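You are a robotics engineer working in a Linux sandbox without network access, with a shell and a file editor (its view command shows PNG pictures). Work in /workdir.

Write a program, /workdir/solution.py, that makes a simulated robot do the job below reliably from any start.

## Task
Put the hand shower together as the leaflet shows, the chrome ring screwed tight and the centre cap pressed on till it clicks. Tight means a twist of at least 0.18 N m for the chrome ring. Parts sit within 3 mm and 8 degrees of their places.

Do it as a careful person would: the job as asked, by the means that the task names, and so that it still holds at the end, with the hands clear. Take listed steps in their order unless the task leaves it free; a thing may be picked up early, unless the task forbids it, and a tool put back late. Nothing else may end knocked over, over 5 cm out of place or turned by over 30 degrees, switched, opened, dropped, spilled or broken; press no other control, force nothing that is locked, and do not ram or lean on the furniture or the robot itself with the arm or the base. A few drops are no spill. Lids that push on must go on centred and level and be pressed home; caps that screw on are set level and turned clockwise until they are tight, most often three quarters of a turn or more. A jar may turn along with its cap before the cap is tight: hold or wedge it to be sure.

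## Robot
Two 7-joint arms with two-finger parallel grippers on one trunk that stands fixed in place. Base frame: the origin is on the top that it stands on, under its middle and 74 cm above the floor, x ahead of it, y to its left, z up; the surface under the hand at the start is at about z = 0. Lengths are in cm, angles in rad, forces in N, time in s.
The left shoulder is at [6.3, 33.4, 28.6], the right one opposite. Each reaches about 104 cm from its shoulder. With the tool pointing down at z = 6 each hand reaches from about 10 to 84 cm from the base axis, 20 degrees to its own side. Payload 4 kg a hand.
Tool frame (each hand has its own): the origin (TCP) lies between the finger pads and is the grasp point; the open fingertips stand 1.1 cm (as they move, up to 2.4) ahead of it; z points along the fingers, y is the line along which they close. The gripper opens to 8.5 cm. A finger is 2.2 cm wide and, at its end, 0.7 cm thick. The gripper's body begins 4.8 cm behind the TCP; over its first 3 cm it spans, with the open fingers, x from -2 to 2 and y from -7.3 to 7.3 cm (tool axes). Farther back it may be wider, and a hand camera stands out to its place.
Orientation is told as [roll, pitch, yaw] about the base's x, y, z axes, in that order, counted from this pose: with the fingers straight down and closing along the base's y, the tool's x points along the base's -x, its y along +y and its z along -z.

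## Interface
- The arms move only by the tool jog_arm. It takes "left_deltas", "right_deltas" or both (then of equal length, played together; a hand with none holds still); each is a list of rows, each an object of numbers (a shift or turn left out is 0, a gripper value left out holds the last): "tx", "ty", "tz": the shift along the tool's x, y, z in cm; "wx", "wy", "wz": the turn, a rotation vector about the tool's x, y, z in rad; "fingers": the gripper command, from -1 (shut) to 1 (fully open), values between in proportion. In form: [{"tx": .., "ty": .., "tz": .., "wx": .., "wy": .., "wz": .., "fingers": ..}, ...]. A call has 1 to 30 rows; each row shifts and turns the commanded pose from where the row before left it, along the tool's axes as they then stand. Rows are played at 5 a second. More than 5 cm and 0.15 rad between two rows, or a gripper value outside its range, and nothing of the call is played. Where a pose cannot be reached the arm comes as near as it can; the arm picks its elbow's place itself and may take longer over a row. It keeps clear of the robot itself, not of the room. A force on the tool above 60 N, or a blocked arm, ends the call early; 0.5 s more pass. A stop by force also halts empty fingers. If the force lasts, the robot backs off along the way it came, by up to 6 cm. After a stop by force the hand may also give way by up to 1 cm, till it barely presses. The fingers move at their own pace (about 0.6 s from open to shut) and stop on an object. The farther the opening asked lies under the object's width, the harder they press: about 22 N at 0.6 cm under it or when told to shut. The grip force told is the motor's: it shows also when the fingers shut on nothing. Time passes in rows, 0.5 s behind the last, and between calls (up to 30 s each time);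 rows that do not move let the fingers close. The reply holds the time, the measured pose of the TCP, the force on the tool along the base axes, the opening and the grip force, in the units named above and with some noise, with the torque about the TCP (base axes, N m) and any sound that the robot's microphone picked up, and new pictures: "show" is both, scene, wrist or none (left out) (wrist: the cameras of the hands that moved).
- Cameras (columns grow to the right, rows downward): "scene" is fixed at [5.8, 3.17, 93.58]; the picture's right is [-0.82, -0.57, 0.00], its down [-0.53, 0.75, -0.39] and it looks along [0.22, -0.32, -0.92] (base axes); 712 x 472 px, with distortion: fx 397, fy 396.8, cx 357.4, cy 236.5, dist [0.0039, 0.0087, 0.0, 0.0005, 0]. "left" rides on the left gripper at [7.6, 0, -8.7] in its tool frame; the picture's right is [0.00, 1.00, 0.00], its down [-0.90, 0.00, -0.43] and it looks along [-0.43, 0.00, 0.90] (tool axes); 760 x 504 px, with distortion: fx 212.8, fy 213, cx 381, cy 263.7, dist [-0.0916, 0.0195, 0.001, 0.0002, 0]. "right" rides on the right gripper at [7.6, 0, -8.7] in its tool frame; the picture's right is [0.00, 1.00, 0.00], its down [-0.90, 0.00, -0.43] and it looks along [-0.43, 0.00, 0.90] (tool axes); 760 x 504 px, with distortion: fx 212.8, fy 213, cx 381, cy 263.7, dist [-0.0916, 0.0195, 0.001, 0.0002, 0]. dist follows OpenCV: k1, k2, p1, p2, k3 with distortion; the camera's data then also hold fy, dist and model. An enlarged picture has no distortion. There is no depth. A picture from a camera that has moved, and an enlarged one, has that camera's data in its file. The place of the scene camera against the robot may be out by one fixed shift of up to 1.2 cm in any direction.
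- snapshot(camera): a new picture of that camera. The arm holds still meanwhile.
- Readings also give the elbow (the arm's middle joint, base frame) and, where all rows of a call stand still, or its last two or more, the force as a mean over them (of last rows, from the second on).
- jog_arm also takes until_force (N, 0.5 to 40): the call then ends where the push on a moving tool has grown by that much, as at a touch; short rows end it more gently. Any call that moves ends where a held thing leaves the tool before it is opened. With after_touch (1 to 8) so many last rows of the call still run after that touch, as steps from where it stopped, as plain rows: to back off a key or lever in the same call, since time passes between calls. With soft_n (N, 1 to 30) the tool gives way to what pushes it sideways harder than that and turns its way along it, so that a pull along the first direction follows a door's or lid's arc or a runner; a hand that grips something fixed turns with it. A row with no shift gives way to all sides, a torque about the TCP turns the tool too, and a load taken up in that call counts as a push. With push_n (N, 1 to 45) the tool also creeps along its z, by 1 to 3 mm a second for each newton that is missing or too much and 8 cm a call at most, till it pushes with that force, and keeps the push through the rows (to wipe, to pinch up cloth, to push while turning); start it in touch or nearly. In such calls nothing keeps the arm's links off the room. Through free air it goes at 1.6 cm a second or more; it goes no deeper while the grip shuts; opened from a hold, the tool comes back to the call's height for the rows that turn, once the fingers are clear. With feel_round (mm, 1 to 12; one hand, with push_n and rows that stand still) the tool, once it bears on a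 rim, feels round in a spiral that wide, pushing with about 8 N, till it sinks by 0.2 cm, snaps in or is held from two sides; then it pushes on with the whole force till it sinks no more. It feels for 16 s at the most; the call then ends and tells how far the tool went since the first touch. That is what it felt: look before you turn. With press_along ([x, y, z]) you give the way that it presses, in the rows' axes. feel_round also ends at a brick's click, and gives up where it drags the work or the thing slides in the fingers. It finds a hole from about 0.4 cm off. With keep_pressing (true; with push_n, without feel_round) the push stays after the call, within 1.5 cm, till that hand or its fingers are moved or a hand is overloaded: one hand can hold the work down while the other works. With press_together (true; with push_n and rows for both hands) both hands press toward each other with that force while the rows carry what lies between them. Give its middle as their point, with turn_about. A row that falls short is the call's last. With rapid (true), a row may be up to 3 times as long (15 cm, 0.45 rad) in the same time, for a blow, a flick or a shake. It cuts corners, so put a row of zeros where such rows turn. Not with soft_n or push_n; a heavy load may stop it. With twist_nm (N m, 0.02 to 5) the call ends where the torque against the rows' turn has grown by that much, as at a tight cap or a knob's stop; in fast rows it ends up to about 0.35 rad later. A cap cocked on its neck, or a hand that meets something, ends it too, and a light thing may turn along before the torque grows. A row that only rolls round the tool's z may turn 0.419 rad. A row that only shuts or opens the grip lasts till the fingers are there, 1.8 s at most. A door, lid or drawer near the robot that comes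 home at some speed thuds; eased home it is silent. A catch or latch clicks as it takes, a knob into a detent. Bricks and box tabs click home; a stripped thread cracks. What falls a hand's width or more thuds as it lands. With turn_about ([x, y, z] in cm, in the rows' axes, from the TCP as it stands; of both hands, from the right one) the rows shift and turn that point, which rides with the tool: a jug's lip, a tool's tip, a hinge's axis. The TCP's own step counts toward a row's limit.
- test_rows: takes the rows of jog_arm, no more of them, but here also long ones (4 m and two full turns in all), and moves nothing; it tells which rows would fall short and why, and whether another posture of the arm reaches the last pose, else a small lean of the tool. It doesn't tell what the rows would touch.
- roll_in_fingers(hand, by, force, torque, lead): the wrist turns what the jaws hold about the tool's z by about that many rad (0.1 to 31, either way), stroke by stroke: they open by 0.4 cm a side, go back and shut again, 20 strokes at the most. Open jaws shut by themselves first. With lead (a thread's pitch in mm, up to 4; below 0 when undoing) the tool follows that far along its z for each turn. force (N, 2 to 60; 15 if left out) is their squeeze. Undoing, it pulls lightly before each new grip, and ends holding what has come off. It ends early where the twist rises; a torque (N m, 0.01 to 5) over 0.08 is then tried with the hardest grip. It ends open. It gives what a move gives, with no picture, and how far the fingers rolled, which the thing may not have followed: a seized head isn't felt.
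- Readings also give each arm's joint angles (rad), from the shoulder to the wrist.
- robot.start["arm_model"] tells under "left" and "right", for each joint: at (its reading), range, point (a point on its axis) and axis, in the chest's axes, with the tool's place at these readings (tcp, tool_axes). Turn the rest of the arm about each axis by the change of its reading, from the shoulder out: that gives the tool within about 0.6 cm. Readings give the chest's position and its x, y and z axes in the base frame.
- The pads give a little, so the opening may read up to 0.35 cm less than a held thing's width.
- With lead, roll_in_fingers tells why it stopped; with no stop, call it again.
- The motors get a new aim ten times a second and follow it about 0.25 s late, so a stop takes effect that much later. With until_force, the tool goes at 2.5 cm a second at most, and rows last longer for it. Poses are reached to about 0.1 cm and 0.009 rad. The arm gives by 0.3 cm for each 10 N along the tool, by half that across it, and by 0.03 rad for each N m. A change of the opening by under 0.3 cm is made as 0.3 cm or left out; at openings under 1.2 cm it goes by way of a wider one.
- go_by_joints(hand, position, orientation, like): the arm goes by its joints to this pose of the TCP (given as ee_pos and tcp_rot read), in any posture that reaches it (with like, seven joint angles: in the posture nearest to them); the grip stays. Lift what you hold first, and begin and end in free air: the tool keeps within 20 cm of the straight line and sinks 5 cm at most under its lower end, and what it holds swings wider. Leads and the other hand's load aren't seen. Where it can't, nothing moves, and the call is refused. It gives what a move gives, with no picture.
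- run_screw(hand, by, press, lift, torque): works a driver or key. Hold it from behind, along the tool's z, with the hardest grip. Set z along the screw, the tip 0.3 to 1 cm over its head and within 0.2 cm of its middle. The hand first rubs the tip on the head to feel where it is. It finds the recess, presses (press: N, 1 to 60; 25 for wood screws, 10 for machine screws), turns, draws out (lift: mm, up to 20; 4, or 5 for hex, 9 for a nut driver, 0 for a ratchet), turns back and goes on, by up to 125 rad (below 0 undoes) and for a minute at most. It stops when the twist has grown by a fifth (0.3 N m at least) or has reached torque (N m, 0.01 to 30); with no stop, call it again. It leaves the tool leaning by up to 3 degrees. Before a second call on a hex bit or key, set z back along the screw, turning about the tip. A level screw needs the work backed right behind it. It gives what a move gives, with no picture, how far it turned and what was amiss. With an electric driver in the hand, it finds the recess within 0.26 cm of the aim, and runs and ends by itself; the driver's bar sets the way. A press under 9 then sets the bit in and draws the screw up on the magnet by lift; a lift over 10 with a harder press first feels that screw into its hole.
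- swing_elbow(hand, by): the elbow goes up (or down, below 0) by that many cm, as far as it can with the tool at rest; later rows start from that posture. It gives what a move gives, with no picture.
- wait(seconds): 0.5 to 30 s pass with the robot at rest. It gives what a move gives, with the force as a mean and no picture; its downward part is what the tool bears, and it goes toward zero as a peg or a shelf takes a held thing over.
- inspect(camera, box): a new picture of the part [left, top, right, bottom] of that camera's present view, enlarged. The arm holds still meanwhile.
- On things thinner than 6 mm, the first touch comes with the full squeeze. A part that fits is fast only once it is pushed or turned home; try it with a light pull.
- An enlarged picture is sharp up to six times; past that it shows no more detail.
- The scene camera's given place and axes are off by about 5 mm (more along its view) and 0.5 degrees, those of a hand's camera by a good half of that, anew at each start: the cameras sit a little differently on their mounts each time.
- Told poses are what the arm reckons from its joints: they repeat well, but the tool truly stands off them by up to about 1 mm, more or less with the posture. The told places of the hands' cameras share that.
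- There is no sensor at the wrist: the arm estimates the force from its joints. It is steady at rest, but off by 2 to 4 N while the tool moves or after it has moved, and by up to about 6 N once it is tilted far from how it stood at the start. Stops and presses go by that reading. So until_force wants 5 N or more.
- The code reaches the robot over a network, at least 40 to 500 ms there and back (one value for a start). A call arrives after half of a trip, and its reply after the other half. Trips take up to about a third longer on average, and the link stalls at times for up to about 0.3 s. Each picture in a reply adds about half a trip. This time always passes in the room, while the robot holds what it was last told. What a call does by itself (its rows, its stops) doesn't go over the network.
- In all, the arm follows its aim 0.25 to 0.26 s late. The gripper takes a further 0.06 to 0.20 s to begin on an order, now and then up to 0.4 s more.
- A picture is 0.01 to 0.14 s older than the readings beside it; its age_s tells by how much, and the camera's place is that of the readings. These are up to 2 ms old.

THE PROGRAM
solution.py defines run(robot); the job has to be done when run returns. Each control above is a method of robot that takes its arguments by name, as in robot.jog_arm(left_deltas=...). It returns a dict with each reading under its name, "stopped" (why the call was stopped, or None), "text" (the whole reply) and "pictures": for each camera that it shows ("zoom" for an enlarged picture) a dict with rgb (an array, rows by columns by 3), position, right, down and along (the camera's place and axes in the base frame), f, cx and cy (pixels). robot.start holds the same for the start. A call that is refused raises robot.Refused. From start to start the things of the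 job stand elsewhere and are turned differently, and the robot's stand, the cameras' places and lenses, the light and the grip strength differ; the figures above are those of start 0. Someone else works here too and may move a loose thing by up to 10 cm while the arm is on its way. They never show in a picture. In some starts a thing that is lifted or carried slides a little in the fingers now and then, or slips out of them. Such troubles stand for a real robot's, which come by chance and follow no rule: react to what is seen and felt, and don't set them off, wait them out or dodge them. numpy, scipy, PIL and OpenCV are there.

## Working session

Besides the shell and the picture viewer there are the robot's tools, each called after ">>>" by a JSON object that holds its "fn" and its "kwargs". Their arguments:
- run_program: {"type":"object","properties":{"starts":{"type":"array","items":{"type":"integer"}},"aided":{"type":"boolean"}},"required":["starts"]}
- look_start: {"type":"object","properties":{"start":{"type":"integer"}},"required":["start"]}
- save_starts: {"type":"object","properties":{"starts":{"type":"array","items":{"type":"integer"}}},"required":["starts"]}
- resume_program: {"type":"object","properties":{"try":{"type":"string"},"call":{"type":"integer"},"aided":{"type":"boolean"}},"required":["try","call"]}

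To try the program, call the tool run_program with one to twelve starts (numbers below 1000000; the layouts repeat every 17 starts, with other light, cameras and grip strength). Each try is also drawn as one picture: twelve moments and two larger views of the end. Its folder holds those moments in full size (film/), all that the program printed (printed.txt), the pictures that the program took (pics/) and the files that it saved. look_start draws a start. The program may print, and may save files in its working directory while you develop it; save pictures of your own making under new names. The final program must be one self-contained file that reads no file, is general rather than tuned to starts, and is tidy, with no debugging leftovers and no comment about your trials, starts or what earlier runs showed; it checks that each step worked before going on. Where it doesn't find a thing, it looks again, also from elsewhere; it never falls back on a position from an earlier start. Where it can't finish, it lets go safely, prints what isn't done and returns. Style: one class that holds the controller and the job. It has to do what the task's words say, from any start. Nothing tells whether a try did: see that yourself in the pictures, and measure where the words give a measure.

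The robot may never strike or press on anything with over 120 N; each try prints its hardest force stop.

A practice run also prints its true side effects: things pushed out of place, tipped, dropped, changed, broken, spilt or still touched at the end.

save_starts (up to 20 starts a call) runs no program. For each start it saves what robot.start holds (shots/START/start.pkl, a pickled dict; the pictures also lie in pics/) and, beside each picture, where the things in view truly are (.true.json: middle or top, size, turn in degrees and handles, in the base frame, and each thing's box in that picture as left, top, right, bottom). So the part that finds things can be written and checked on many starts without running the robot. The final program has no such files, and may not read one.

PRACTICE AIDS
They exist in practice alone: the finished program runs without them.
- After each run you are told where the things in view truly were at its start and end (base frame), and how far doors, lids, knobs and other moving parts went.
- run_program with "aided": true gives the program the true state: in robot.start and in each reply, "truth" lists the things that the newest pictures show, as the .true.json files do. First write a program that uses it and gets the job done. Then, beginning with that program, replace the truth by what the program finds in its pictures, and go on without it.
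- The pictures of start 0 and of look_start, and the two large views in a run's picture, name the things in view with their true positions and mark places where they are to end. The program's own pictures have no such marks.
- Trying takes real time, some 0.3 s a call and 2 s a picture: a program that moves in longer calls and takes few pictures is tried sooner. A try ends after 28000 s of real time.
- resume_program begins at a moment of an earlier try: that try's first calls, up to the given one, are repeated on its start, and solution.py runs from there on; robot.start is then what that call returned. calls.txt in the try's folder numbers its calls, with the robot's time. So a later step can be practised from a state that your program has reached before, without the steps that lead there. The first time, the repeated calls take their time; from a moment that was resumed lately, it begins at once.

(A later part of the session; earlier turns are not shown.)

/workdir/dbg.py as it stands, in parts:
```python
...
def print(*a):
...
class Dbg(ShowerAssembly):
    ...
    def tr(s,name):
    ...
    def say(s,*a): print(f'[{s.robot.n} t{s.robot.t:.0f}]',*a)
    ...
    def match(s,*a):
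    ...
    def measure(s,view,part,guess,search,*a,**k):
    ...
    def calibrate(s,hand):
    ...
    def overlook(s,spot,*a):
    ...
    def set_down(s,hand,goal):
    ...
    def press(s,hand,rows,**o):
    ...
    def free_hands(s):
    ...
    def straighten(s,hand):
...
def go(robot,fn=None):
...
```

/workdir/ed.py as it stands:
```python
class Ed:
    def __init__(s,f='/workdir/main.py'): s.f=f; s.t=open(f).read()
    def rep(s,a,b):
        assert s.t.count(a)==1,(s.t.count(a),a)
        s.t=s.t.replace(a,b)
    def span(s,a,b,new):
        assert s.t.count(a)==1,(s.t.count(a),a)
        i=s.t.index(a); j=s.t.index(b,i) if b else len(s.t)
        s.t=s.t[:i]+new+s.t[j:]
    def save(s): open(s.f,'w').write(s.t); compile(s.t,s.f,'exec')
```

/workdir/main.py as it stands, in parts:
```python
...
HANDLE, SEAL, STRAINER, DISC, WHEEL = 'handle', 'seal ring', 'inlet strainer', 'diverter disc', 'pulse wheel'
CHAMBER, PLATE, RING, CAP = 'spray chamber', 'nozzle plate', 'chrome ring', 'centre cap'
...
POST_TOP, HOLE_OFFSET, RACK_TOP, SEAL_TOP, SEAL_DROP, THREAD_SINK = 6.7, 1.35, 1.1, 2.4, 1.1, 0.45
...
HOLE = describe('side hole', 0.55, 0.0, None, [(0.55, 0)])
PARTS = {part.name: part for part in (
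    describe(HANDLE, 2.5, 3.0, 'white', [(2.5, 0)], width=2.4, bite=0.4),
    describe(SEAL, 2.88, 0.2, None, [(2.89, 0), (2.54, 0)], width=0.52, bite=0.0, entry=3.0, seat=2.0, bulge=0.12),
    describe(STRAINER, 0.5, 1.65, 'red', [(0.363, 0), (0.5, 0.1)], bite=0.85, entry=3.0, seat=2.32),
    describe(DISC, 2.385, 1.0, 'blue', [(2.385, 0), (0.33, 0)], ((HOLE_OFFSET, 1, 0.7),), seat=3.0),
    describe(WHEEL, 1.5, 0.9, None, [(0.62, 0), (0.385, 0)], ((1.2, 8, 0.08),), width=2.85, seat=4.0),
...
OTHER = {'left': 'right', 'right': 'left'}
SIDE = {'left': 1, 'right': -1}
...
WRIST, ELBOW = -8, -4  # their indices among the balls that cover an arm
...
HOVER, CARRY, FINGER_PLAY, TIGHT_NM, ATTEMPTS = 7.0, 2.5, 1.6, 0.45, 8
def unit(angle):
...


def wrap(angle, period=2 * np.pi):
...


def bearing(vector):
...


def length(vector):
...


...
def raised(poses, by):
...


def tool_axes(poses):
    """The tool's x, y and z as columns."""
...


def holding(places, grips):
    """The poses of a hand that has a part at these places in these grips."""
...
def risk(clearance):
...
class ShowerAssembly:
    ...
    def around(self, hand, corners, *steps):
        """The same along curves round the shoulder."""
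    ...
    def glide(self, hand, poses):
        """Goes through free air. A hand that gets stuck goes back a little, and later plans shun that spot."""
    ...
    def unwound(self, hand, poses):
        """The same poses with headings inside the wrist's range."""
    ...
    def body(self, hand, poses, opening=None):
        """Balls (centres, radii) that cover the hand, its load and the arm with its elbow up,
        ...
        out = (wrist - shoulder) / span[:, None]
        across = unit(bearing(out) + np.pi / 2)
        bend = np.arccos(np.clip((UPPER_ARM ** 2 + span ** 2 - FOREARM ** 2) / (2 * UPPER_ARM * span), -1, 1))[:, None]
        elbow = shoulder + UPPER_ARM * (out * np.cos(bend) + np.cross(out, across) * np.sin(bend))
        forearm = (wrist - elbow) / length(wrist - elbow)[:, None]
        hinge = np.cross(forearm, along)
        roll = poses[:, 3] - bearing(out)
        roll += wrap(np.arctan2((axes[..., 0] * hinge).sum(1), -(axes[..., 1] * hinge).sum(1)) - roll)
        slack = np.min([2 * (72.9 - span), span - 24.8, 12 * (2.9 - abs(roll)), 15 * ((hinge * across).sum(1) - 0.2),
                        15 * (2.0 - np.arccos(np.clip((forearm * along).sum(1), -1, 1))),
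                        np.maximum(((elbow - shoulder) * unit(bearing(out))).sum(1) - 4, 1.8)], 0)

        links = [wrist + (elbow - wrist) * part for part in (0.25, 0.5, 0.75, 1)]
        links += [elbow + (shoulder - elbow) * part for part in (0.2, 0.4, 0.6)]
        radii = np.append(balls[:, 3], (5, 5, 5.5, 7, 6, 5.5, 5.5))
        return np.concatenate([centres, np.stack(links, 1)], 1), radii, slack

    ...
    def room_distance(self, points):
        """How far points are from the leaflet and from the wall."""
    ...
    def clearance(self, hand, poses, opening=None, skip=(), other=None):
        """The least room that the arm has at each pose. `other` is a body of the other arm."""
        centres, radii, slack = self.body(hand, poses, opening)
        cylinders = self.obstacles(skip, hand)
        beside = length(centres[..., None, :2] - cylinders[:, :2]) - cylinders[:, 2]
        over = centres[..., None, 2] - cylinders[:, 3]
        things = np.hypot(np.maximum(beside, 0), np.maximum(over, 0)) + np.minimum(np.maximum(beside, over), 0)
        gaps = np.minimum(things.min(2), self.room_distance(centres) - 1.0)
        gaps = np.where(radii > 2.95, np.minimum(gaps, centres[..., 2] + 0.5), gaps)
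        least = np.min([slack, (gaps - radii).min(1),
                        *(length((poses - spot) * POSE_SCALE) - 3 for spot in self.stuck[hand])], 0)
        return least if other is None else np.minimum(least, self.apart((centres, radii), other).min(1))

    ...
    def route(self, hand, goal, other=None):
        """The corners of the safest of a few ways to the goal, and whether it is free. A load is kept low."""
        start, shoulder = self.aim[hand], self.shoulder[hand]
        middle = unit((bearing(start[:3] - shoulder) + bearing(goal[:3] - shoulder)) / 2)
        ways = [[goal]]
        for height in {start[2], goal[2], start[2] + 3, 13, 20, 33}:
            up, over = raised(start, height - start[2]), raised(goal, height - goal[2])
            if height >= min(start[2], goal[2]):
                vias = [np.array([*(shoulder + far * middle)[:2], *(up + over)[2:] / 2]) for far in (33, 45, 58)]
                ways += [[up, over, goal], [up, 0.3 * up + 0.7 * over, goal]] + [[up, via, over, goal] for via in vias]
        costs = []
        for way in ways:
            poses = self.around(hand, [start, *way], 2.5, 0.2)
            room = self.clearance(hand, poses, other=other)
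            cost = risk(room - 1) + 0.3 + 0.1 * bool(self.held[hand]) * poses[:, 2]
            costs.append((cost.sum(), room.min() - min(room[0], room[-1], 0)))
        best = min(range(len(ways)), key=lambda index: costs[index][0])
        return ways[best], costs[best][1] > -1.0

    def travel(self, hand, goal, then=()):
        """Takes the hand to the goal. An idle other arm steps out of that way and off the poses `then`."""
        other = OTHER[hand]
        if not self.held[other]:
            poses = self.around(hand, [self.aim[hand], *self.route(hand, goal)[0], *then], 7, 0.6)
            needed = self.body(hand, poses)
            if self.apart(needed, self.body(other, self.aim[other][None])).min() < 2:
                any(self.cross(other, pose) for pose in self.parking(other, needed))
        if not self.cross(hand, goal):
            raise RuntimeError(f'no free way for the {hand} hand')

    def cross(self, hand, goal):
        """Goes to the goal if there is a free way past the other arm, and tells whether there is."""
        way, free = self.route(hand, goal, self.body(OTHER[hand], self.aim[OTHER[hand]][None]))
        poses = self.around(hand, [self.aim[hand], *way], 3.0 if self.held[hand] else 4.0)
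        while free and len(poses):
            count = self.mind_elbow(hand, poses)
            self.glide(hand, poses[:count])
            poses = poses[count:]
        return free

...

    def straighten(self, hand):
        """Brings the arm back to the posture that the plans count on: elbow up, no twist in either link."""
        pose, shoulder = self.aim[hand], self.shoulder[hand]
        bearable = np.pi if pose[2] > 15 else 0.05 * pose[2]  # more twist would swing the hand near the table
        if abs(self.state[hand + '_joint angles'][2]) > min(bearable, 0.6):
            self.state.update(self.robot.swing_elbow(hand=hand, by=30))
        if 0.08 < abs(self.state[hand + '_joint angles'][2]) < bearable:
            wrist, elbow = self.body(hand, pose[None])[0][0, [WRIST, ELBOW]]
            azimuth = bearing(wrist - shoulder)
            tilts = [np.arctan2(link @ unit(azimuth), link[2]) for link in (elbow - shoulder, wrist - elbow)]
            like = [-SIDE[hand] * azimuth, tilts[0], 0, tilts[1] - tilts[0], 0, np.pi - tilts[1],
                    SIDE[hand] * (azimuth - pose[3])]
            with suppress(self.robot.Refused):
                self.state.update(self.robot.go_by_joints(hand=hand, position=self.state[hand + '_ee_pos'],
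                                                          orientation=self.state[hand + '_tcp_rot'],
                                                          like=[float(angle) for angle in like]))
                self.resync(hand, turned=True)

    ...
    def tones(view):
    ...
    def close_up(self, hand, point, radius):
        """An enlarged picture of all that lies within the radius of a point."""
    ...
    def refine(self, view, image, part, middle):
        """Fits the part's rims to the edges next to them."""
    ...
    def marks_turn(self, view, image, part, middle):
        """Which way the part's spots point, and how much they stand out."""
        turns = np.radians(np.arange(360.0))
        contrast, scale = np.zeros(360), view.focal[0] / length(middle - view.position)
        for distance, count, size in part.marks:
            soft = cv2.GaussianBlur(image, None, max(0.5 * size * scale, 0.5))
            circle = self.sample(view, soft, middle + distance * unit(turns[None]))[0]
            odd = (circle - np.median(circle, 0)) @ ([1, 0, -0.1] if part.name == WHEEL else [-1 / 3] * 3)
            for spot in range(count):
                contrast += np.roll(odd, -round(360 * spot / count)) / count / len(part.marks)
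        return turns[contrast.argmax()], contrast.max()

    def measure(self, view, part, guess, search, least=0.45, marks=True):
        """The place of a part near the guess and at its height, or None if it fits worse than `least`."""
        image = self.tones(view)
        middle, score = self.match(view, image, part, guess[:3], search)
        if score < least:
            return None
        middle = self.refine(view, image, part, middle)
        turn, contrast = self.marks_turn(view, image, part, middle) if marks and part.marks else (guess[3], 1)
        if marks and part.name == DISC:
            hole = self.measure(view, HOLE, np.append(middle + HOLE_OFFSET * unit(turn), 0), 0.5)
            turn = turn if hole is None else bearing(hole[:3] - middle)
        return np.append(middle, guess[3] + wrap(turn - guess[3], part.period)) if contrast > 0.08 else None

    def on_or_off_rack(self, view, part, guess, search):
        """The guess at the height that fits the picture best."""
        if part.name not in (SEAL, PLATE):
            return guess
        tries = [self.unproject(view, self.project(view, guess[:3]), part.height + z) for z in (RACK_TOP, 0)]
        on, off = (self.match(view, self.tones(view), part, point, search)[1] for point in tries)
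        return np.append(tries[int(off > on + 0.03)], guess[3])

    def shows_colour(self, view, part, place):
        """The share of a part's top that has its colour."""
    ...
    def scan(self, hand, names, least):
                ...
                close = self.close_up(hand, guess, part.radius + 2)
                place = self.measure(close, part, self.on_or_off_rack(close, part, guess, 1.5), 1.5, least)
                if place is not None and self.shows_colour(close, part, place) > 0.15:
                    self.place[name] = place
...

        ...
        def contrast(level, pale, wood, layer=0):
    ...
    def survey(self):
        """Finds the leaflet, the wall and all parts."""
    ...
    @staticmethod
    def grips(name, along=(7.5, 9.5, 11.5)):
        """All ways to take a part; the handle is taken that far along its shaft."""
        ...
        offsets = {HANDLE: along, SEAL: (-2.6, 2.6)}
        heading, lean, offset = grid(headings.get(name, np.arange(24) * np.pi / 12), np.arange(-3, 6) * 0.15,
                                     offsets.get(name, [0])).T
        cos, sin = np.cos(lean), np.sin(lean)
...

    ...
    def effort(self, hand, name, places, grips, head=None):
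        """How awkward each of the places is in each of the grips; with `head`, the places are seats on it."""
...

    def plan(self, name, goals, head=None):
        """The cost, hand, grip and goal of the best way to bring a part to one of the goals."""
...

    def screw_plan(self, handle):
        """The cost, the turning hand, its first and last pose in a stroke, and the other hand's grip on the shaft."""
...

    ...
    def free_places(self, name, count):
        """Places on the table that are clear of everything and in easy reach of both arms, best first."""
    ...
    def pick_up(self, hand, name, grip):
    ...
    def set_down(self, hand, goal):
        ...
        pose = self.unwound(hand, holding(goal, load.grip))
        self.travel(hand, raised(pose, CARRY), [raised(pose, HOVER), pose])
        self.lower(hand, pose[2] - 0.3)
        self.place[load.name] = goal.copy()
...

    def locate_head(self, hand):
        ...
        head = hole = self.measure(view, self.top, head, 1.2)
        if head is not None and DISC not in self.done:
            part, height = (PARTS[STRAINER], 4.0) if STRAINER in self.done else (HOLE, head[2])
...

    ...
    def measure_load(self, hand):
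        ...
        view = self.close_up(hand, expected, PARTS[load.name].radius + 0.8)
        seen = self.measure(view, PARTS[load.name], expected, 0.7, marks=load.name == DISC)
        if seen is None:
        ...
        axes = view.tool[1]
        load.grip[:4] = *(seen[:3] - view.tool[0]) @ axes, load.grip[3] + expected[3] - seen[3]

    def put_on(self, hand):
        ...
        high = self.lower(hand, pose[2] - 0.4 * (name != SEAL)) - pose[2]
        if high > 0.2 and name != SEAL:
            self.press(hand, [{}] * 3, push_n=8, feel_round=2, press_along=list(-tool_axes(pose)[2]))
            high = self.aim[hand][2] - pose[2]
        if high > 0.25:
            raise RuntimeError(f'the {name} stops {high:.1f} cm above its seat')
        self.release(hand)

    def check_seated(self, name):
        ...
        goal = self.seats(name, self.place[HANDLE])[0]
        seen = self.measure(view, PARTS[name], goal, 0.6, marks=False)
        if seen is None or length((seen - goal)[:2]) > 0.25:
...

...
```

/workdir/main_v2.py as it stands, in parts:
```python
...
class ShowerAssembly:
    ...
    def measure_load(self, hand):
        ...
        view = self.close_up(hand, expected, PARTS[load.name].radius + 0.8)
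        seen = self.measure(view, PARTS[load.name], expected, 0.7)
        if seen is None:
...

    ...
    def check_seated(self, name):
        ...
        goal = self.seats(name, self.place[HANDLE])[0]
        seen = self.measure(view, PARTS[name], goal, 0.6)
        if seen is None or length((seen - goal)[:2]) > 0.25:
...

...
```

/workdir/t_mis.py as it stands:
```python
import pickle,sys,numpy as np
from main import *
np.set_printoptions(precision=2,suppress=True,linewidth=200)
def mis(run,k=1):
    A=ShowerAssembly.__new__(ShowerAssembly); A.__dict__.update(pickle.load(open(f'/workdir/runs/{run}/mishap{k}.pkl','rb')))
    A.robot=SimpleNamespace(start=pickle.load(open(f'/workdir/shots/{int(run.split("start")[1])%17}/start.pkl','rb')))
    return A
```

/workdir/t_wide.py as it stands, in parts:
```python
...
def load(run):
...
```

View /workdir/v/a.png

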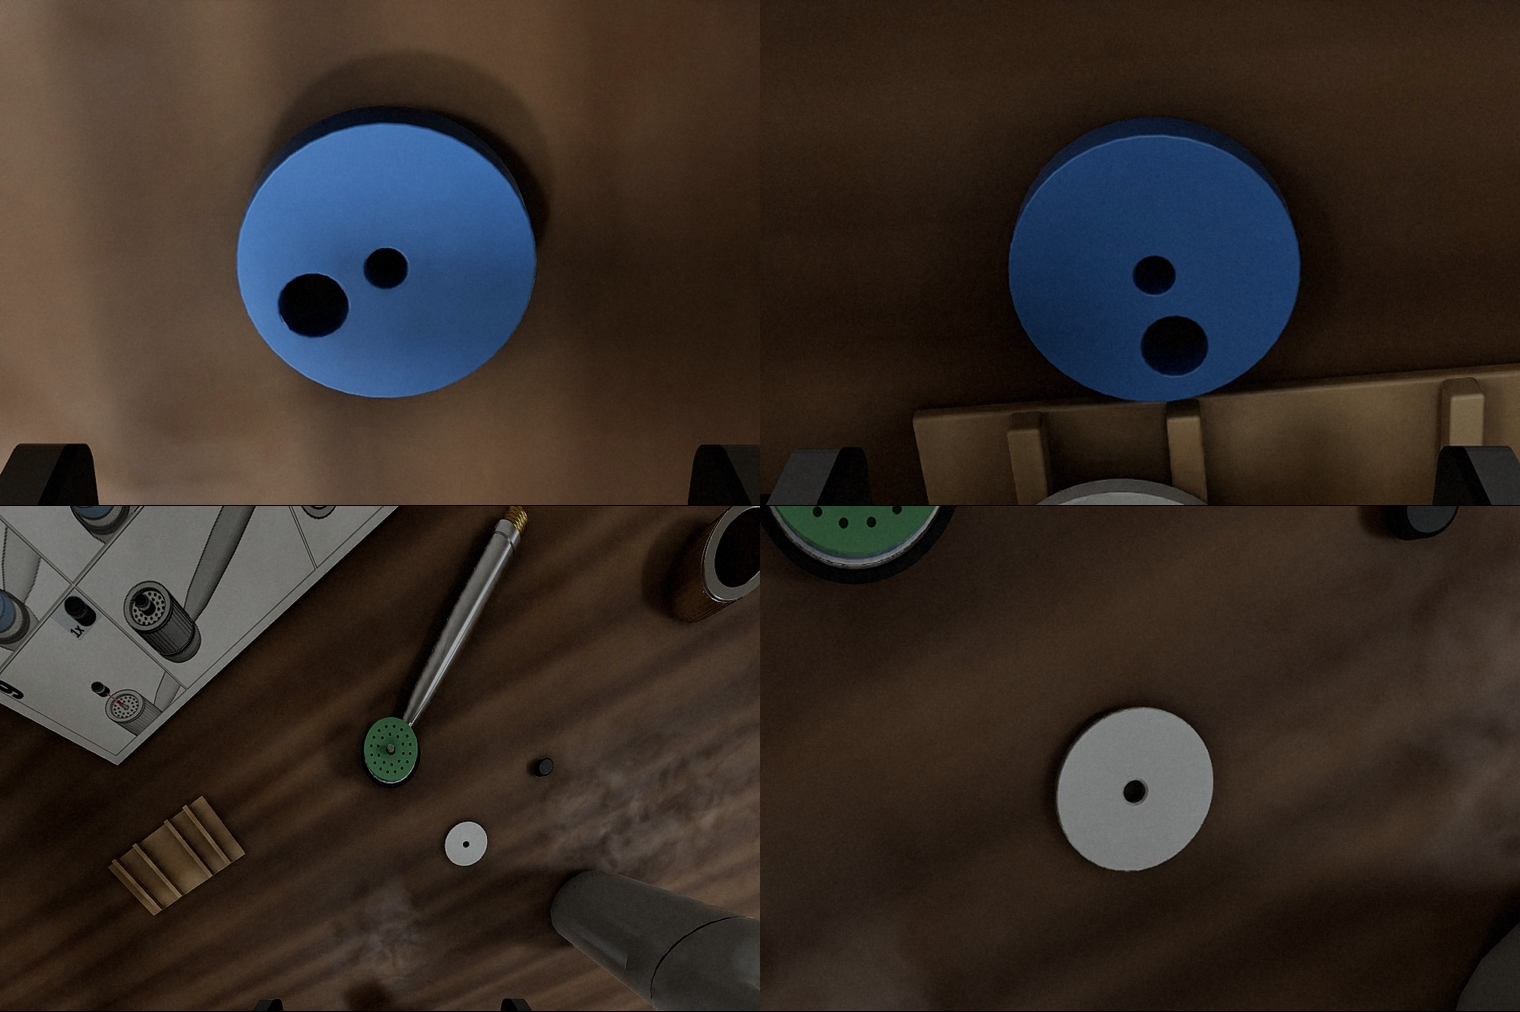

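```bash
cd /workdir && python3 - <<'E'
from t_mis import *
for run,g in (('034_start42',[7.5,0,-.16,0,0]),('034_start44',[-16,0,-.16,3.14,0])):
    A=mis(run,1); print(A.aim,A.leaflet,A.wall)
    pose=A.unwound('left',holding(A.place[HANDLE],np.array(g))); goal=raised(pose,7)
    o=A.body('right',A.aim['right'][None])
    for oo in (None,o):
        way,free=A.route('left',goal,oo); P=A.around('left',[A.aim['left'],*way],2.5,.2)
        print(free,np.array(way)); print(A.clearance('left',P,other=oo).round(1)); 
    print(A.body('left',P)[2].round(1)); c,r,_=A.body('left',P); print((A.room_distance(c)-1-r).min(1).round(1),(A.room_distance(c)-1-r).argmin(1)-len(r))
E
```

```text
{'left': array([ 3.63, 62.91, 14.  ,  3.15,  0.  ]), 'right': array([ 32.41, -17.55,  26.87,   2.62,   0.3 ])} (array([49.1,  1.2,  0. ]), np.float64(0.7800000000000025)) [62.5   0.79]
False [[  3.63  62.91  14.     3.15   0.  ]
 [ 13.     6.78  14.     1.6    0.  ]
 [ 17.01 -17.28   9.84   0.94   0.  ]]
[ 6.3  6.3  5.2  4.3  3.3  2.5  1.7  1.   0.3 -0.2 -0.8 -1.2 -1.6 -1.9 -2.1 -2.3 -2.3 -2.4 -2.3 -2.2 -2.  -1.7 -1.4 -1.  -0.5  0.1  0.7  1.3  2.1  2.8  3.7  4.6  5.2  5.1  5.1  5.   5.   4.6  3.8
  3.   2.6  2.3  2.2  2.6  3.2  4.   3.7  3.4  3.2  2.9  2.6  2.3  2.   1.8  1.5  1.2  0.9  0.7  0.4  0.1 -0.2 -0.2  0.6  1.3  2.   2.8  3.5  3.3  2.7  3.   4.9  5.1  5.1]
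False [[  3.63  62.91  14.     3.15   0.  ]
 [ 13.     6.78  14.     1.6    0.  ]
 [ 17.01 -17.28   9.84   0.94   0.  ]]
[ 6.3  6.3  5.2  4.3  3.3  2.5  1.7  1.   0.3 -0.2 -0.8 -1.2 -1.6 -1.9 -2.1 -2.3 -2.3 -2.4 -2.3 -2.2 -2.  -1.7 -1.4 -1.  -0.5  0.1  0.7  1.3  2.1  2.8  3.7  4.6  5.2  5.1  5.1  5.   5.   4.6  3.8
  3.   2.6  2.3  2.2  2.6  3.2  4.   3.7  3.4  3.2  2.9  2.6  2.3  2.   1.8  1.5  1.2  0.9  0.7  0.4  0.1 -0.2 -0.2  0.6  1.3  2.   2.8  3.5  3.3  2.7  3.   2.4  2.2  2.2]
[ 6.3  6.3  6.2  6.2  6.2  6.1  6.1  6.1  6.   6.   6.   5.9  5.9  5.8  5.8  5.8  5.7  5.7  5.7  5.6  5.6  5.6  5.5  5.5  5.4  5.4  5.4  5.3  5.3  5.3  5.2  5.2  5.2  5.1  5.1  5.   5.   5.   4.9
  4.9  4.9  4.8  4.8  4.6  4.3  4.   3.7  3.4  3.2  2.9  2.6  2.3  2.   1.8  1.5  1.2  0.9  0.7  0.4  0.1 -0.2 -0.2  0.6  1.3  2.   2.8  3.5  4.3  5.   5.7  6.5  7.2  7.2]
[ 7.3  6.3  5.2  4.3  3.3  2.5  1.7  1.   0.3 -0.2 -0.8 -1.2 -1.6 -1.9 -2.1 -2.3 -2.3 -2.4 -2.3 -2.2 -2.  -1.7 -1.4 -1.  -0.5  0.1  0.7  1.3  2.1  2.8  3.7  4.6  5.5  6.5  6.1  5.6  5.1  4.6  3.8
  3.   2.6  2.3  2.2  2.6  3.2  4.1  5.1  6.2  7.4  8.5  9.7 10.9 12.1 13.2 14.4 15.6 16.8 18.  19.1 20.3 21.4 21.4 22.1 23.  24.1 25.2 25.7 26.4 27.3 28.2 29.1 30.1 30.1] [-18 -18 -18 -18 -18 -18 -18 -18 -18 -18 -18 -18 -18 -18 -18 -18 -18 -18 -18 -18 -18 -18 -18 -18 -18 -18 -18 -18 -18 -18 -18 -18 -18 -18 -12 -14 -14 -18 -18 -18 -18 -20 -20 -20 -20 -20 -20 -20 -20
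 -20 -22 -26 -26 -26 -26 -26 -26 -26 -26 -26 -26 -26 -26 -26 -26 -13 -13 -13 -13 -13 -13 -13 -13]
{'left': array([ 3.63, 62.92, 14.  ,  1.65,  0.  ]), 'right': array([ 21.52, -67.68,  22.  ,  -1.15,   0.  ])} (array([49.2,  8.6,  0. ]), np.float64(0.7600000000000025)) [62.5   0.79]
False [[  3.63  62.92  33.     1.65   0.  ]
 [ 38.58  38.27  33.    -0.96   0.  ]
 [ 19.96 -23.71  33.    -3.58   0.  ]
 [ 19.96 -23.71   9.84  -3.58   0.  ]]
[ 4.2  2.3  1.8  1.8  1.8  1.8  1.8  1.8  1.8  1.8  1.8  1.8  0.6 -0.5 -1.6 -2.6 -3.5 -4.4 -5.1 -5.8 -6.3 -6.8 -7.2 -7.4 -7.6 -7.7 -7.7 -7.5 -7.3 -7.  -6.6 -6.1 -5.6 -4.9 -4.3 -3.7 -3.3 -3.  -2.7
 -2.2 -1.7 -1.  -0.3  0.4  0.4  0.8  1.2  1.7  1.8  1.8  2.4  3.   3.7  4.3  5.   5.7  6.3  6.8  6.7  6.6  6.5  6.4  6.4  6.3  6.2  6.1  6.1  6.   5.9  5.8  5.8  5.7  5.6  5.6  5.5  5.5  5.4  5.3
  5.3  5.2  5.2  4.   4.   3.4  2.6  2.5  2.3  2.3  2.3  2.3  1.9  1.8  1.8  1.8]
False [[  3.63  62.92  33.     1.65   0.  ]
 [ 38.58  38.27  33.    -0.96   0.  ]
 [ 19.96 -23.71  33.    -3.58   0.  ]
 [ 19.96 -23.71   9.84  -3.58   0.  ]]
[ 4.2  2.3  1.8  1.8  1.8  1.8  1.8  1.8  1.8  1.8  1.8  1.8  0.6 -0.5 -1.6 -2.6 -3.5 -4.4 -5.1 -5.8 -6.3 -6.8 -7.2 -7.4 -7.6 -7.7 -7.7 -7.5 -7.3 -7.  -6.6 -6.1 -5.6 -4.9 -4.3 -3.7 -3.3 -3.  -2.7
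 -2.2 -1.7 -1.  -0.3  0.4  0.4  0.8  1.2  1.7  1.8  1.8  2.4  3.   3.7  4.3  5.   5.7  6.3  6.8  6.7  6.6  6.5  6.4  6.4  6.3  6.2  6.1  6.1  6.   5.9  5.8  5.8  5.7  5.6  5.6  5.5  5.5  5.4  5.3
  5.3  5.2  5.2  4.   4.   3.4  2.6  2.5  2.3  2.3  2.3  2.3  1.9  1.8  1.8  1.8]
[4.2 2.3 1.8 1.8 1.8 1.8 1.8 1.8 1.8 1.8 1.8 1.8 1.8 1.8 1.8 1.8 1.8 1.8 1.8 1.8 1.8 1.8 1.8 1.8 1.8 1.8 1.8 1.8 1.8 1.8 1.8 1.8 1.8 1.8 1.8 1.8 1.8 1.8 1.8 1.8 1.8 1.8 1.8 1.8 1.8 1.8 1.8 1.8 1.8
 1.8 2.4 3.  3.7 4.3 5.  5.7 6.3 7.  7.6 8.3 8.7 8.6 8.5 8.4 8.3 8.1 8.  7.8 7.7 7.5 7.4 7.2 7.  6.8 6.6 6.4 6.2 6.  5.7 5.5 5.2 4.9 4.9 6.1 7.2 7.8 7.8 7.8 7.8 7.8 7.8 7.8 7.8 7.8]
[ 6.   6.   6.   6.   6.   6.   6.   6.   6.   4.6  3.2  1.9  0.6 -0.5 -1.6 -2.6 -3.5 -4.4 -5.1 -5.8 -6.3 -6.8 -7.2 -7.4 -7.6 -7.7 -7.7 -7.5 -7.3 -7.  -6.6 -6.1 -5.6 -4.9 -4.3 -3.7 -3.3 -3.  -2.7
 -2.2 -1.7 -1.  -0.3  0.4  0.4  0.8  1.2  1.7  2.4  3.1  3.4  3.5  4.3  5.1  6.1  7.1  8.2  9.3 10.6 11.9 13.3 14.8 16.3 17.9 19.6 20.9 22.4 23.8 25.3 26.9 28.6 29.5 29.9 30.3 30.7 31.1 31.5 32.
 32.5 33.  33.5 34.  34.  34.  34.  34.  34.1 34.2 34.3 34.4 34.5 34.6 34.4 34.4] [-13 -13 -13 -13 -13 -13 -13 -13 -13 -13 -13 -13 -13 -13 -13 -13 -13 -13 -13 -13 -13 -13 -13 -13 -13 -13 -13 -13 -13 -13 -13 -13 -13 -13 -11 -11 -15 -15 -15 -15 -15 -15 -15 -15 -15 -15 -15 -15 -15
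 -15 -25 -23 -23 -23 -23 -23 -23 -23 -23 -23 -23 -23 -23 -23 -23 -24 -24 -24 -24 -24 -24  -1  -1  -1  -1  -1  -1  -1  -1  -1  -1  -1  -1  -1  -1  -1  -1  -1  -1  -1  -1  -1  -1  -1]
```

```bash
cd /workdir && f(){ sed 's/  */ /g' | cut -c1-${1:-200}; }; for s in 37 43; do grep 'TURNS\|press 8\|took\|sank\|feel' runs/034_start$s/dbg.txt | f 150 | tail -n +3| grep -v took; done
```

```text
[162 t260] TURNS after seal ring handle 151.0 {} z 2.2 tilt 0
[181 t306] press 8 [ 33.35 -12.81 5.63 -0.51 0. ] [-0.2, 2.6, 7.8] [0.01, 0.06, 0.09] 1.01
[186 t312] TURNS after inlet strainer handle 149.0 {} z 3.1 tilt 0
[213 t377] press 8 [ 32. -11.98 5.32 2.61 -0.15] [1.6, 1.6, 8.1] [0.02, -0.18, -0.12] 4.81
[218 t383] TURNS after diverter disc handle 144.0 {'disc': 4} z 3.5 tilt 0
[243 t443] press 8 [ 32.1 -12.22 6.54 2.22 0. ] [2.5, -0.4, 8.6] [0.01, -0.04, -0.1] 2.83
[248 t449] TURNS after pulse wheel handle 144.0 {'disc': 4} z 4.5 tilt 0
[265 t493] press 8 [ 31.8 -12.12 6.48 0.51 0. ] [1.7, -2.4, 5.9] [0.15, -0.19, 0.03] 4.64
[270 t498] TURNS after spray chamber handle 141.0 {'disc': 4, 'chamber': 7} z 4.7 tilt 0
 [303] STOPPED stopped in row 3 (right hand): it sank and bears again, or is held from two sides; the commanded pose is now the measured one
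[303 t546] press 8 [ 31.9 -12.08 7.5 1.3 0. ] [-1.5, 1.1, 1.6] [-0.16, -0.43, 0.07] 4.81
[308 t552] TURNS after nozzle plate handle 141.0 {'disc': 4, 'chamber': 8, 'plate': 8} z 5.6 tilt 0
[402 t740] TURNS after chrome ring handle 140.0 {'disc': -1, 'chamber': 9, 'plate': 9} z 4.2 tilt 0
 [427] STOPPED stopped in row 3 (left hand): it sank and bears again, or is held from two sides; the commanded pose is now the measured one
[427 t783] press 8 [ 32.26 -12.11 8.82 -0.94 0. ] [1.2, 1.9, 0.7] [-0.15, 0.13, -0.05] 1.56
[441 t804] TURNS after centre cap handle 140.0 {'disc': -1, 'chamber': 9, 'plate': 9} z 6.5 tilt 0
[135 t210] TURNS after inlet strainer handle -34.0 {} z 3.1 tilt 0
[160 t267] press 8 [18.24 -3.98 4.91 0.78 0. ] [1.5, -1.2, 10.1] [0.01, 0.05, 0.01] 5.0
[165 t274] TURNS after diverter disc handle -34.0 {'disc': -1} z 3.5 tilt 0
[189 t307] TURNS after pulse wheel handle -34.0 {'disc': -1} z 4.5 tilt 0
[214 t349] TURNS after spray chamber handle -34.0 {'disc': -1, 'chamber': -7} z 4.7 tilt 0
 [234] STOPPED stopped in row 3 (right hand): it sank and bears again, or is held from two sides; the commanded pose is now the measured one
[234 t378] press 8 [18.36 -4.21 7.38 0.2 0. ] [0.1, -1.2, 3.4] [0.24, 0.0, 0.08] 4.81
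[239 t384] TURNS after nozzle plate handle -34.0 {'disc': 0, 'chamber': -7, 'plate': 0} z 5.6 tilt 0
[331 t563] TURNS after chrome ring handle -32.0 {'disc': 3, 'chamber': -7, 'plate': -5} z 4.2 tilt 0
[353 t610] press 8 [18.41 -4.47 8.62 -0.03 0. ] [1.1, -1.2, 10.2] [-0.03, 0.23, 0.06] 1.59
[365 t627] TURNS after centre cap handle -29.0 {'disc': 3, 'chamber': -7, 'plate': -5} z 6.5 tilt 0
```

```bash
cd /workdir && cat > t_jam.py <<'E'
import glob,re,sys
from main import *
for d in sorted(glob.glob(f'runs/{sys.argv[1]}_*')):
    L=open(d+'/dbg.txt').read().split('\n'); out=[]
    for i,l in enumerate(L):
        if '=== fit' in l: name=l.split('fit ')[1]
        if 'load change' in l and name!=SEAL:
            m=re.search(r't(\d+)\].*lower to ([\d.]+) got ([\d.]+)',L[i+1])
            if not m: continue
            z=float(m.group(2))+.4; s='%s %.2f'%(name.split()[-1][:4],float(m.group(3))-z)
            pr=[x for x in L[i+2:i+5] if 'press 8' in x]
            if pr: s+='>%.2f(%ds%s)'%(float(re.search(r'press 8 \[\s*\S+\s+\S+\s+(\S+)',pr[0]).group(1))-z,int(re.search(r't(\d+)\]',pr[0]).group(1))-int(m.group(1)),'' if 'STOP' in L[i+2] else '!')
            out.append(s)
    print(d[-2:],' | '.join(out))
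print({k:round(p.entry-p.seat,2) for k,p in PARTS.items()})
E
python3 t_jam.py 034; grep -A14 'fit diverter' runs/034_start37/dbg.txt | sed 's/  */ /g' | cut -c1-170 | grep -v 'straigh\|sight'; grep -A12 'load change' runs/034_start37/dbg.txt | sed -n '27,32p' | sed 's/  */ /g' | cut -c1-170
```

```text
34 stra 0.68>-0.08(15s) | disc -0.04 | whee 0.01 | cham 1.59>-0.02(5s) | plat 1.36>-0.03(4s) | ring 0.04 | cap 0.47>-0.10(18s!)
35 stra 0.58>-0.20(2s) | disc 3.68>-0.06(6s) | whee 2.58>-0.03(6s) | cham 1.60>-0.01(3s) | plat 1.32>-0.04(3s) | ring -0.03 | cap 0.51>-0.06(3s)
36 stra -0.05 | disc 0.08 | whee 2.63>-0.02(5s) | cham 1.59>0.02(4s) | plat 1.28>-0.06(3s) | ring -0.05 | cap 0.03
37 stra 0.59>-0.12(18s!) | disc 3.66>-0.04(20s!) | whee 2.53>-0.01(19s!) | cham 1.73>0.16(18s!) | plat 1.26>-0.05(4s) | ring -0.06 | cap 0.54>-0.04(3s)
38 
39 stra -0.10 | disc -0.03 | whee -0.08 | cham -0.05 | plat -0.08 | ring -0.10 | cap -0.14
40 stra 0.65>-0.09(4s) | disc 3.70>0.02(5s) | whee 2.64>0.03(4s) | cham 1.65>-0.02(4s) | plat 1.17>-0.20(19s!) | ring -0.11 | cap 0.41>-0.02(2s)
41 stra 0.55>-0.25(18s!) | disc 3.68>-0.19(19s!) | whee 2.56>-0.07(5s) | cham 1.61>-0.01(4s) | plat 1.36>0.04(4s) | ring 0.01 | cap 0.53>-0.02(2s)
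42 
43 stra -0.04 | disc 3.62>-0.31(20s!) | whee 0.00 | cham -0.02 | plat 1.32>-0.03(3s) | ring 0.06 | cap 0.55>-0.28(18s!)
44 stra 0.70>-0.03(5s) | disc 0.02 | whee 2.55>0.00(4s) | cham 1.61>-0.04(3s) | plat 1.19>-0.06(18s!) | ring -0.06
45 stra -0.06 | disc 3.58>-0.07(5s) | whee 2.62>-0.08(5s) | cham 1.56>-0.04(4s)
{'handle': 6.7, 'seal ring': 1.0, 'inlet strainer': 0.68, 'diverter disc': 3.7, 'pulse wheel': 2.7, 'spray chamber': 2.7, 'nozzle plate': 1.4, 'chrome ring': 2.95, 'centre cap': 0.7}
[186 t312] === fit diverter disc
[186 t312] take right diverter disc [ 0.04 0. 1.41 3.14 -0.15]
[186 t312] parking left [35.67 37.47 14. -1.35 0. ]
[196 t335] lower to 2.50 got 2.60 [-2.0, 1.3, 2.0] 
[199 t339] took [-0.01 0. 1.41 3.14 -0.15] 4.81 [ 9.3 20.48 2.4 4.26 -0.15] [-1.4, 0.6, 1.1]
[204 t348] locate_head handle [0.99, 1.0] [ 32.07 -12.04 3. 5.74] moved 0.13 err [-0.03 0.01 0. -0.27] tilt 0
[204 t348] locate_head inlet strainer [0.97] [ 33.24 -12.73 4. 0. ] moved 0.02 err [-0.06 -0.03 0. 0. ] tilt 0
[206 t350] measure_load diverter disc [0.9, 0.97] [ 32.14 -12.02 8.32 -0.54] moved 0.03 err [-0.06 0.08 0.02 0.28] tilt 0
[206 t350] load change [-0.01 0. -0.03 -0. 0. ]
[212 t357] lower to 4.96 got 9.02 [-2.0, 0.2, 0.3] TOUCH
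[213 t377] press 8 [ 32. -11.98 5.32 2.61 -0.15] [1.6, 1.6, 8.1] [0.02, -0.18, -0.12] 4.81
[218 t383] locate_head handle [1.0] [ 32.27 -12.19 4. 5.75] moved 0.25 err [-0.05 0.04 1. 5.42] tilt 0
[218 t383] check_seated diverter disc [0.97] [ 32.26 -12.18 4. 5.75] moved 0.01 err [-0.04 0.02 0. 1.42] tilt 0
[199 t339] took [-0.01 0. 1.41 3.14 -0.15] 4.81 [ 9.3 20.48 2.4 4.26 -0.15] [-1.4, 0.6, 1.1]
--
[206 t350] load change [-0.01 0. -0.03 -0. 0. ]
[212 t357] lower to 4.96 got 9.02 [-2.0, 0.2, 0.3] TOUCH
[213 t377] press 8 [ 32. -11.98 5.32 2.61 -0.15] [1.6, 1.6, 8.1] [0.02, -0.18, -0.12] 4.81
[218 t383] locate_head handle [1.0] [ 32.27 -12.19 4. 5.75] moved 0.25 err [-0.05 0.04 1. 5.42] tilt 0
```

```bash
cd /workdir && cat > e1.py <<'E'
from ed import Ed
e=Ed()
# wrist criterion
e.rep("""15 * ((hinge * across).sum(1) - 0.2),
""","""15 * (length(hinge) - 0.2),
                        15 * ((hinge * across).sum(1) + 0.5 * length(hinge)),
""")
# routes
e.span("        costs = []\n        for way in ways:","    def travel(self",'''
        def judged(way):
            poses = self.around(hand, [start, *way], 2.5, 0.2)
            room = self.clearance(hand, poses, other=other)
            cost = risk(room - 1) + 0.3 + 0.15 * bool(self.held[hand]) * poses[:, 2]
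            margin = room.min() - min(room[0] - 1, room[-1] - 1, 0)
            return SimpleNamespace(way=way, poses=poses, cost=cost.sum(), margin=margin)

        best = min(map(judged, ways), key=lambda choice: choice.cost)
        for _ in range(300):
            if best.margin > 0.5:
                break
            way = best.way if len(best.way) == 6 else best.poses[np.linspace(0, len(best.poses) - 1, 7).astype(int)[1:]]
            change, first = np.zeros((6, 5)), self.random.integers(4)
            change[first:first + 2] = self.random.normal(size=(2, 5)) * [3, 3, 3, 0.5, 0]
            best = min(best, judged(way + change), key=lambda choice: choice.cost)
        return best.way, best.margin > -0.5

''')
e.rep('''"""The corners of the safest of a few ways to the goal, and whether it is free. A load is kept low."""''',
 '''"""The corners of a safe way to the goal, and whether it is free. A load is kept low.
        The best of a few plain ways is taken; if that is tight, it is bent at random till it is not."""''')
e.rep("        gaps = np.where(radii > 2.95, np.minimum(gaps, centres[..., 2] + 0.5), gaps)\n",
      "        gaps = np.minimum(gaps, centres[..., 2] + np.where(radii > 2.95, 0.5, 6))\n")
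e.span("        while free and len(poses):","    def straighten(self",'''        while free:
            count = self.mind_elbow(hand, poses)
            if not len(poses):
                break
            self.glide(hand, poses[:count])
            poses = poses[count:]
        return free

    def mind_elbow(self, hand, poses):
        """The elbow drifts aside as the hand turns. Raises it again if it has drifted far or toward the wall,
        and returns how many of the poses can be played before it needs another look."""
        planned = self.body(hand, np.vstack([self.aim[hand], poses[:12]]))[0][:, ELBOW]
        room, elbow = self.room_distance(planned), np.array(self.state[hand + '_elbow'], float)
        drift = room[0] - self.room_distance(elbow)
        if length(elbow - planned[0]) > 6 or drift > 1 and room[:6].min() - drift < 18:
            self.straighten(hand)
            drift = room[0] - self.room_distance(np.array(self.state[hand + '_elbow'], float))
        safe = room[1:] - drift - np.arange(len(room) - 1) > 11
        return max(np.append(safe, False).argmin(), 2)

''')
e.rep("        if 0.08 < abs(self.state[hand + '_joint angles'][2]) < bearable:","        if 0.08 < abs(self.state[hand + '_joint angles'][2]) < bearable and abs(pose[4]) < 0.65:")
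e.rep("        other = OTHER[hand]\n        if not self.held[other]:\n","        other = OTHER[hand]\n        if not self.held[other]:\n            self.mind_elbow(other, self.aim[other][None])\n")
# seating
e.span("        if high > 0.2 and name != SEAL:","        if high > 0.25:\n            raise RuntimeError(f'the {name} stops",'''        for feel in ({}, {'feel_round': 1.5}, {'feel_round': 3}):
            if high > 0.2 and name != SEAL:
                self.press(hand, [{}] * 10, push_n=8, press_along=list(-tool_axes(pose)[2]), **feel)
                high = self.aim[hand][2] - pose[2]
''')
e.rep("if head is not None and DISC not in self.done:","if head is not None and WHEEL not in self.done:")
# marks
e.rep('''        """Which way the part's spots point, and how much they stand out."""''','''        """Which way the part's spots point, or None if they do not show."""''')
e.rep("        return turns[contrast.argmax()], contrast.max()\n","        return turns[contrast.argmax()] if contrast.max() > 0.08 else None\n")
e.span("    def measure(self, view","    def on_or_off_rack",'''    def measure(self, view, part, guess, search, least=0.45, strict=False):
        """The place of a part near the guess and at its height. None if it fits worse than `least`, or
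        if `strict` and its colour or its marks do not show."""
        image = self.tones(view)
        middle, score = self.match(view, image, part, guess[:3], search)
        if score < least:
            return None
        middle = self.refine(view, image, part, middle)
        turn = self.marks_turn(view, image, part, middle) if part.marks else guess[3]
        if strict and (turn is None or self.shows_colour(view, part, middle) < 0.15):
            return None
        if turn is not None and part.name == DISC:
            hole = self.measure(view, HOLE, np.append(middle + HOLE_OFFSET * unit(turn), 0), 0.5)
            turn = turn if hole is None else bearing(hole[:3] - middle)
        return np.append(middle, guess[3] if turn is None else guess[3] + wrap(turn - guess[3], part.period))

''')
e.rep("""1.5, least)
                if place is not None and self.shows_colour(close, part, place) > 0.15:""","""1.5, least, True)
                if place is not None:""")
e.rep("seen = self.measure(view, PARTS[name], goal, 0.6, marks=False)","seen = self.measure(view, PARTS[name], goal, 0.6)")
e.rep("seen = self.measure(view, PARTS[load.name], expected, 0.7, marks=load.name == DISC)","seen = self.measure(view, PARTS[load.name], expected, 0.7)")
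e.rep("load.grip[3] + expected[3] - seen[3]","load.grip[3] + np.clip(expected[3] - seen[3], -0.2, 0.2)")
# tipping
e.rep("def grips(name, along=(7.5, 9.5, 11.5)):","def grips(name, along=(7.5, 9.5, 11.5), leans=np.arange(-3, 6) * 0.15):")
e.rep("np.arange(24) * np.pi / 12), np.arange(-3, 6) * 0.15,\n","np.arange(24) * np.pi / 12), leans,\n")
e.span("    def plan(self, name","    def screw_plan(self",'''    def plan(self, name, goals, head=None, tip=None):
        """The cost, hand, grip and goal of the best way to bring a part to one of the goals.
        `tip` is the fingers' lean as they take it and as they let go, where these are to differ."""
        choices, place = [], self.place[name]
        grips = self.grips(name, leans=tip[:1]) if tip else self.grips(name)
        ends = np.column_stack([grips[:, :4], grips[:, 4] + (tip[1] - tip[0] if tip else 0)])
        awkward = (20 if name in (SEAL, PLATE) else 10) * abs(grips[:, 4]) + 2 * (grips[:, 4] != 0)
        for hand in SIDE:
            cost = self.effort(hand, name, place[None], grips)[0] + 0.02 * length(place[:3] - self.aim[hand][:3])
            cost += awkward * (not tip) + (name == HANDLE) * (length(grips[:, :3]) - 7.5) / 2
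            best = np.argsort(cost + 200 * (head is not None) * (abs(grips[:, 4]) > 0.16))[:24]
            cost = cost[best] + self.effort(hand, name, goals, ends[best], head) + 0.02 * length(goals - place)[:, None]
            goal, grip = np.unravel_index(cost.argmin(), cost.shape)
            choices.append((cost.min(), hand, grips[best[grip]], goals[goal]))
        return min(choices, key=lambda choice: choice[0])

''')
e.rep("""        self.travel(hand, raised(pose, CARRY), [raised(pose, HOVER), pose])
""","""        self.travel(hand, raised(pose, CARRY + abs(pose[4])), [raised(pose, HOVER), pose])
""")
e.save()
E
python3 e1.py; python3 - <<'E'
from t_mis import *
import time
for run,g in (('034_start42',[7.5,0,-.16,0,0]),('034_start44',[-16,0,-.16,3.14,0])):
    A=mis(run,1)
    pose=A.unwound('left',holding(A.place[HANDLE],np.array(g))); goal=raised(pose,7)
    o=A.body('right',A.aim['right'][None])
    for oo in (None,o,o):
        t=time.time(); way,free=A.route('left',goal,oo); P=A.around('left',[A.aim['left'],*way],2.5,.2)
        print(free,len(way),len(P),A.clearance('left',P,other=oo).min().round(1),time.time()-t)
E
cat > solution.py <<'E'
import sys; sys.path.insert(0,'/workdir')
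from dbg import *
def tip(s,name,leans):
    part=PARTS[name]; goals=s.free_places(name,8); goals[:,2]=part.radius*np.sin(leans[1]-leans[0])+.1
    cost,hand,grip,goal=s.plan(name,goals,tip=leans); s.say('tip',name,cost,hand,grip,goal)
    s.pick_up(hand,name,grip); s.held[hand].grip[4]=leans[1]; s.set_down(hand,goal)
    for d in (38,22):
        h=s.overlook(goal,d); t=s.tr(name)[1]; s.close_up(h,np.array(t['centre']),part.radius+2); s.log[-1]['by']='look'
    s.say('RESULT',name,t); s.place[name]=np.array([*t['centre'][:2],part.height,0])
def exp(s):
    s.survey()
    for h in SIDE: s.calibrate(h)
    for name,leans in ((CHAMBER,(-.65,1.45)),(PLATE,(-.6,1.4)),(RING,(-.85,1.45)),(WHEEL,(-.65,1.45)),(STRAINER,(-.45,1.12)),(CAP,(-.45,1.12))):
        try: tip(s,name,leans)
        except RuntimeError as e: main.print(e); s.free_hands()
def run(robot): go(robot,exp)
E
```

```text
True 6 91 1.5 0.2599496841430664
True 6 84 1.3 0.44267964363098145
True 6 82 1.0 0.3949007987976074
True 6 95 1.3 0.1893174648284912
True 6 89 0.7 0.1925969123840332
True 6 93 1.2 0.31207275390625
```

>>> {"fn": "run_program", "kwargs": {"starts": [1], "aided": true}}

```text
start 1: the program ran to its end; ended at 337 s after 226 calls; force stops 0; side effects: none; picture: runs/035_start1/film.png
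truly, at the start (base frame, cm): shower handle middle [44.1, -10.8, 3.4], turned -165.0 degrees; seal ring middle [46.0, 16.0, 1.3], turned -90.0 degrees; inlet strainer middle [55.3, 9.0, 0.8], turned -61.0 degrees; diverter disc middle [26.3, 23.2, 0.5], turned -17.0 degrees; pulse wheel middle [37.8, -1.3, 0.5], turned 162.0 degrees; spray chamber middle [27.7, -25.8, 0.7], turned 46.0 degrees; nozzle plate middle [45.5, 8.4, 1.4], turned -90.0 degrees; chrome ring middle [44.0, -34.0, 1.8], turned -101.0 degrees; centre cap middle [22.1, -7.9, 0.6], turned -167.0 degrees; leaflet middle [67.7, -13.7, 13.3], turned -90.0 degrees
truly, at the end (base frame, cm): 
the fingers missed the nozzle plate
```

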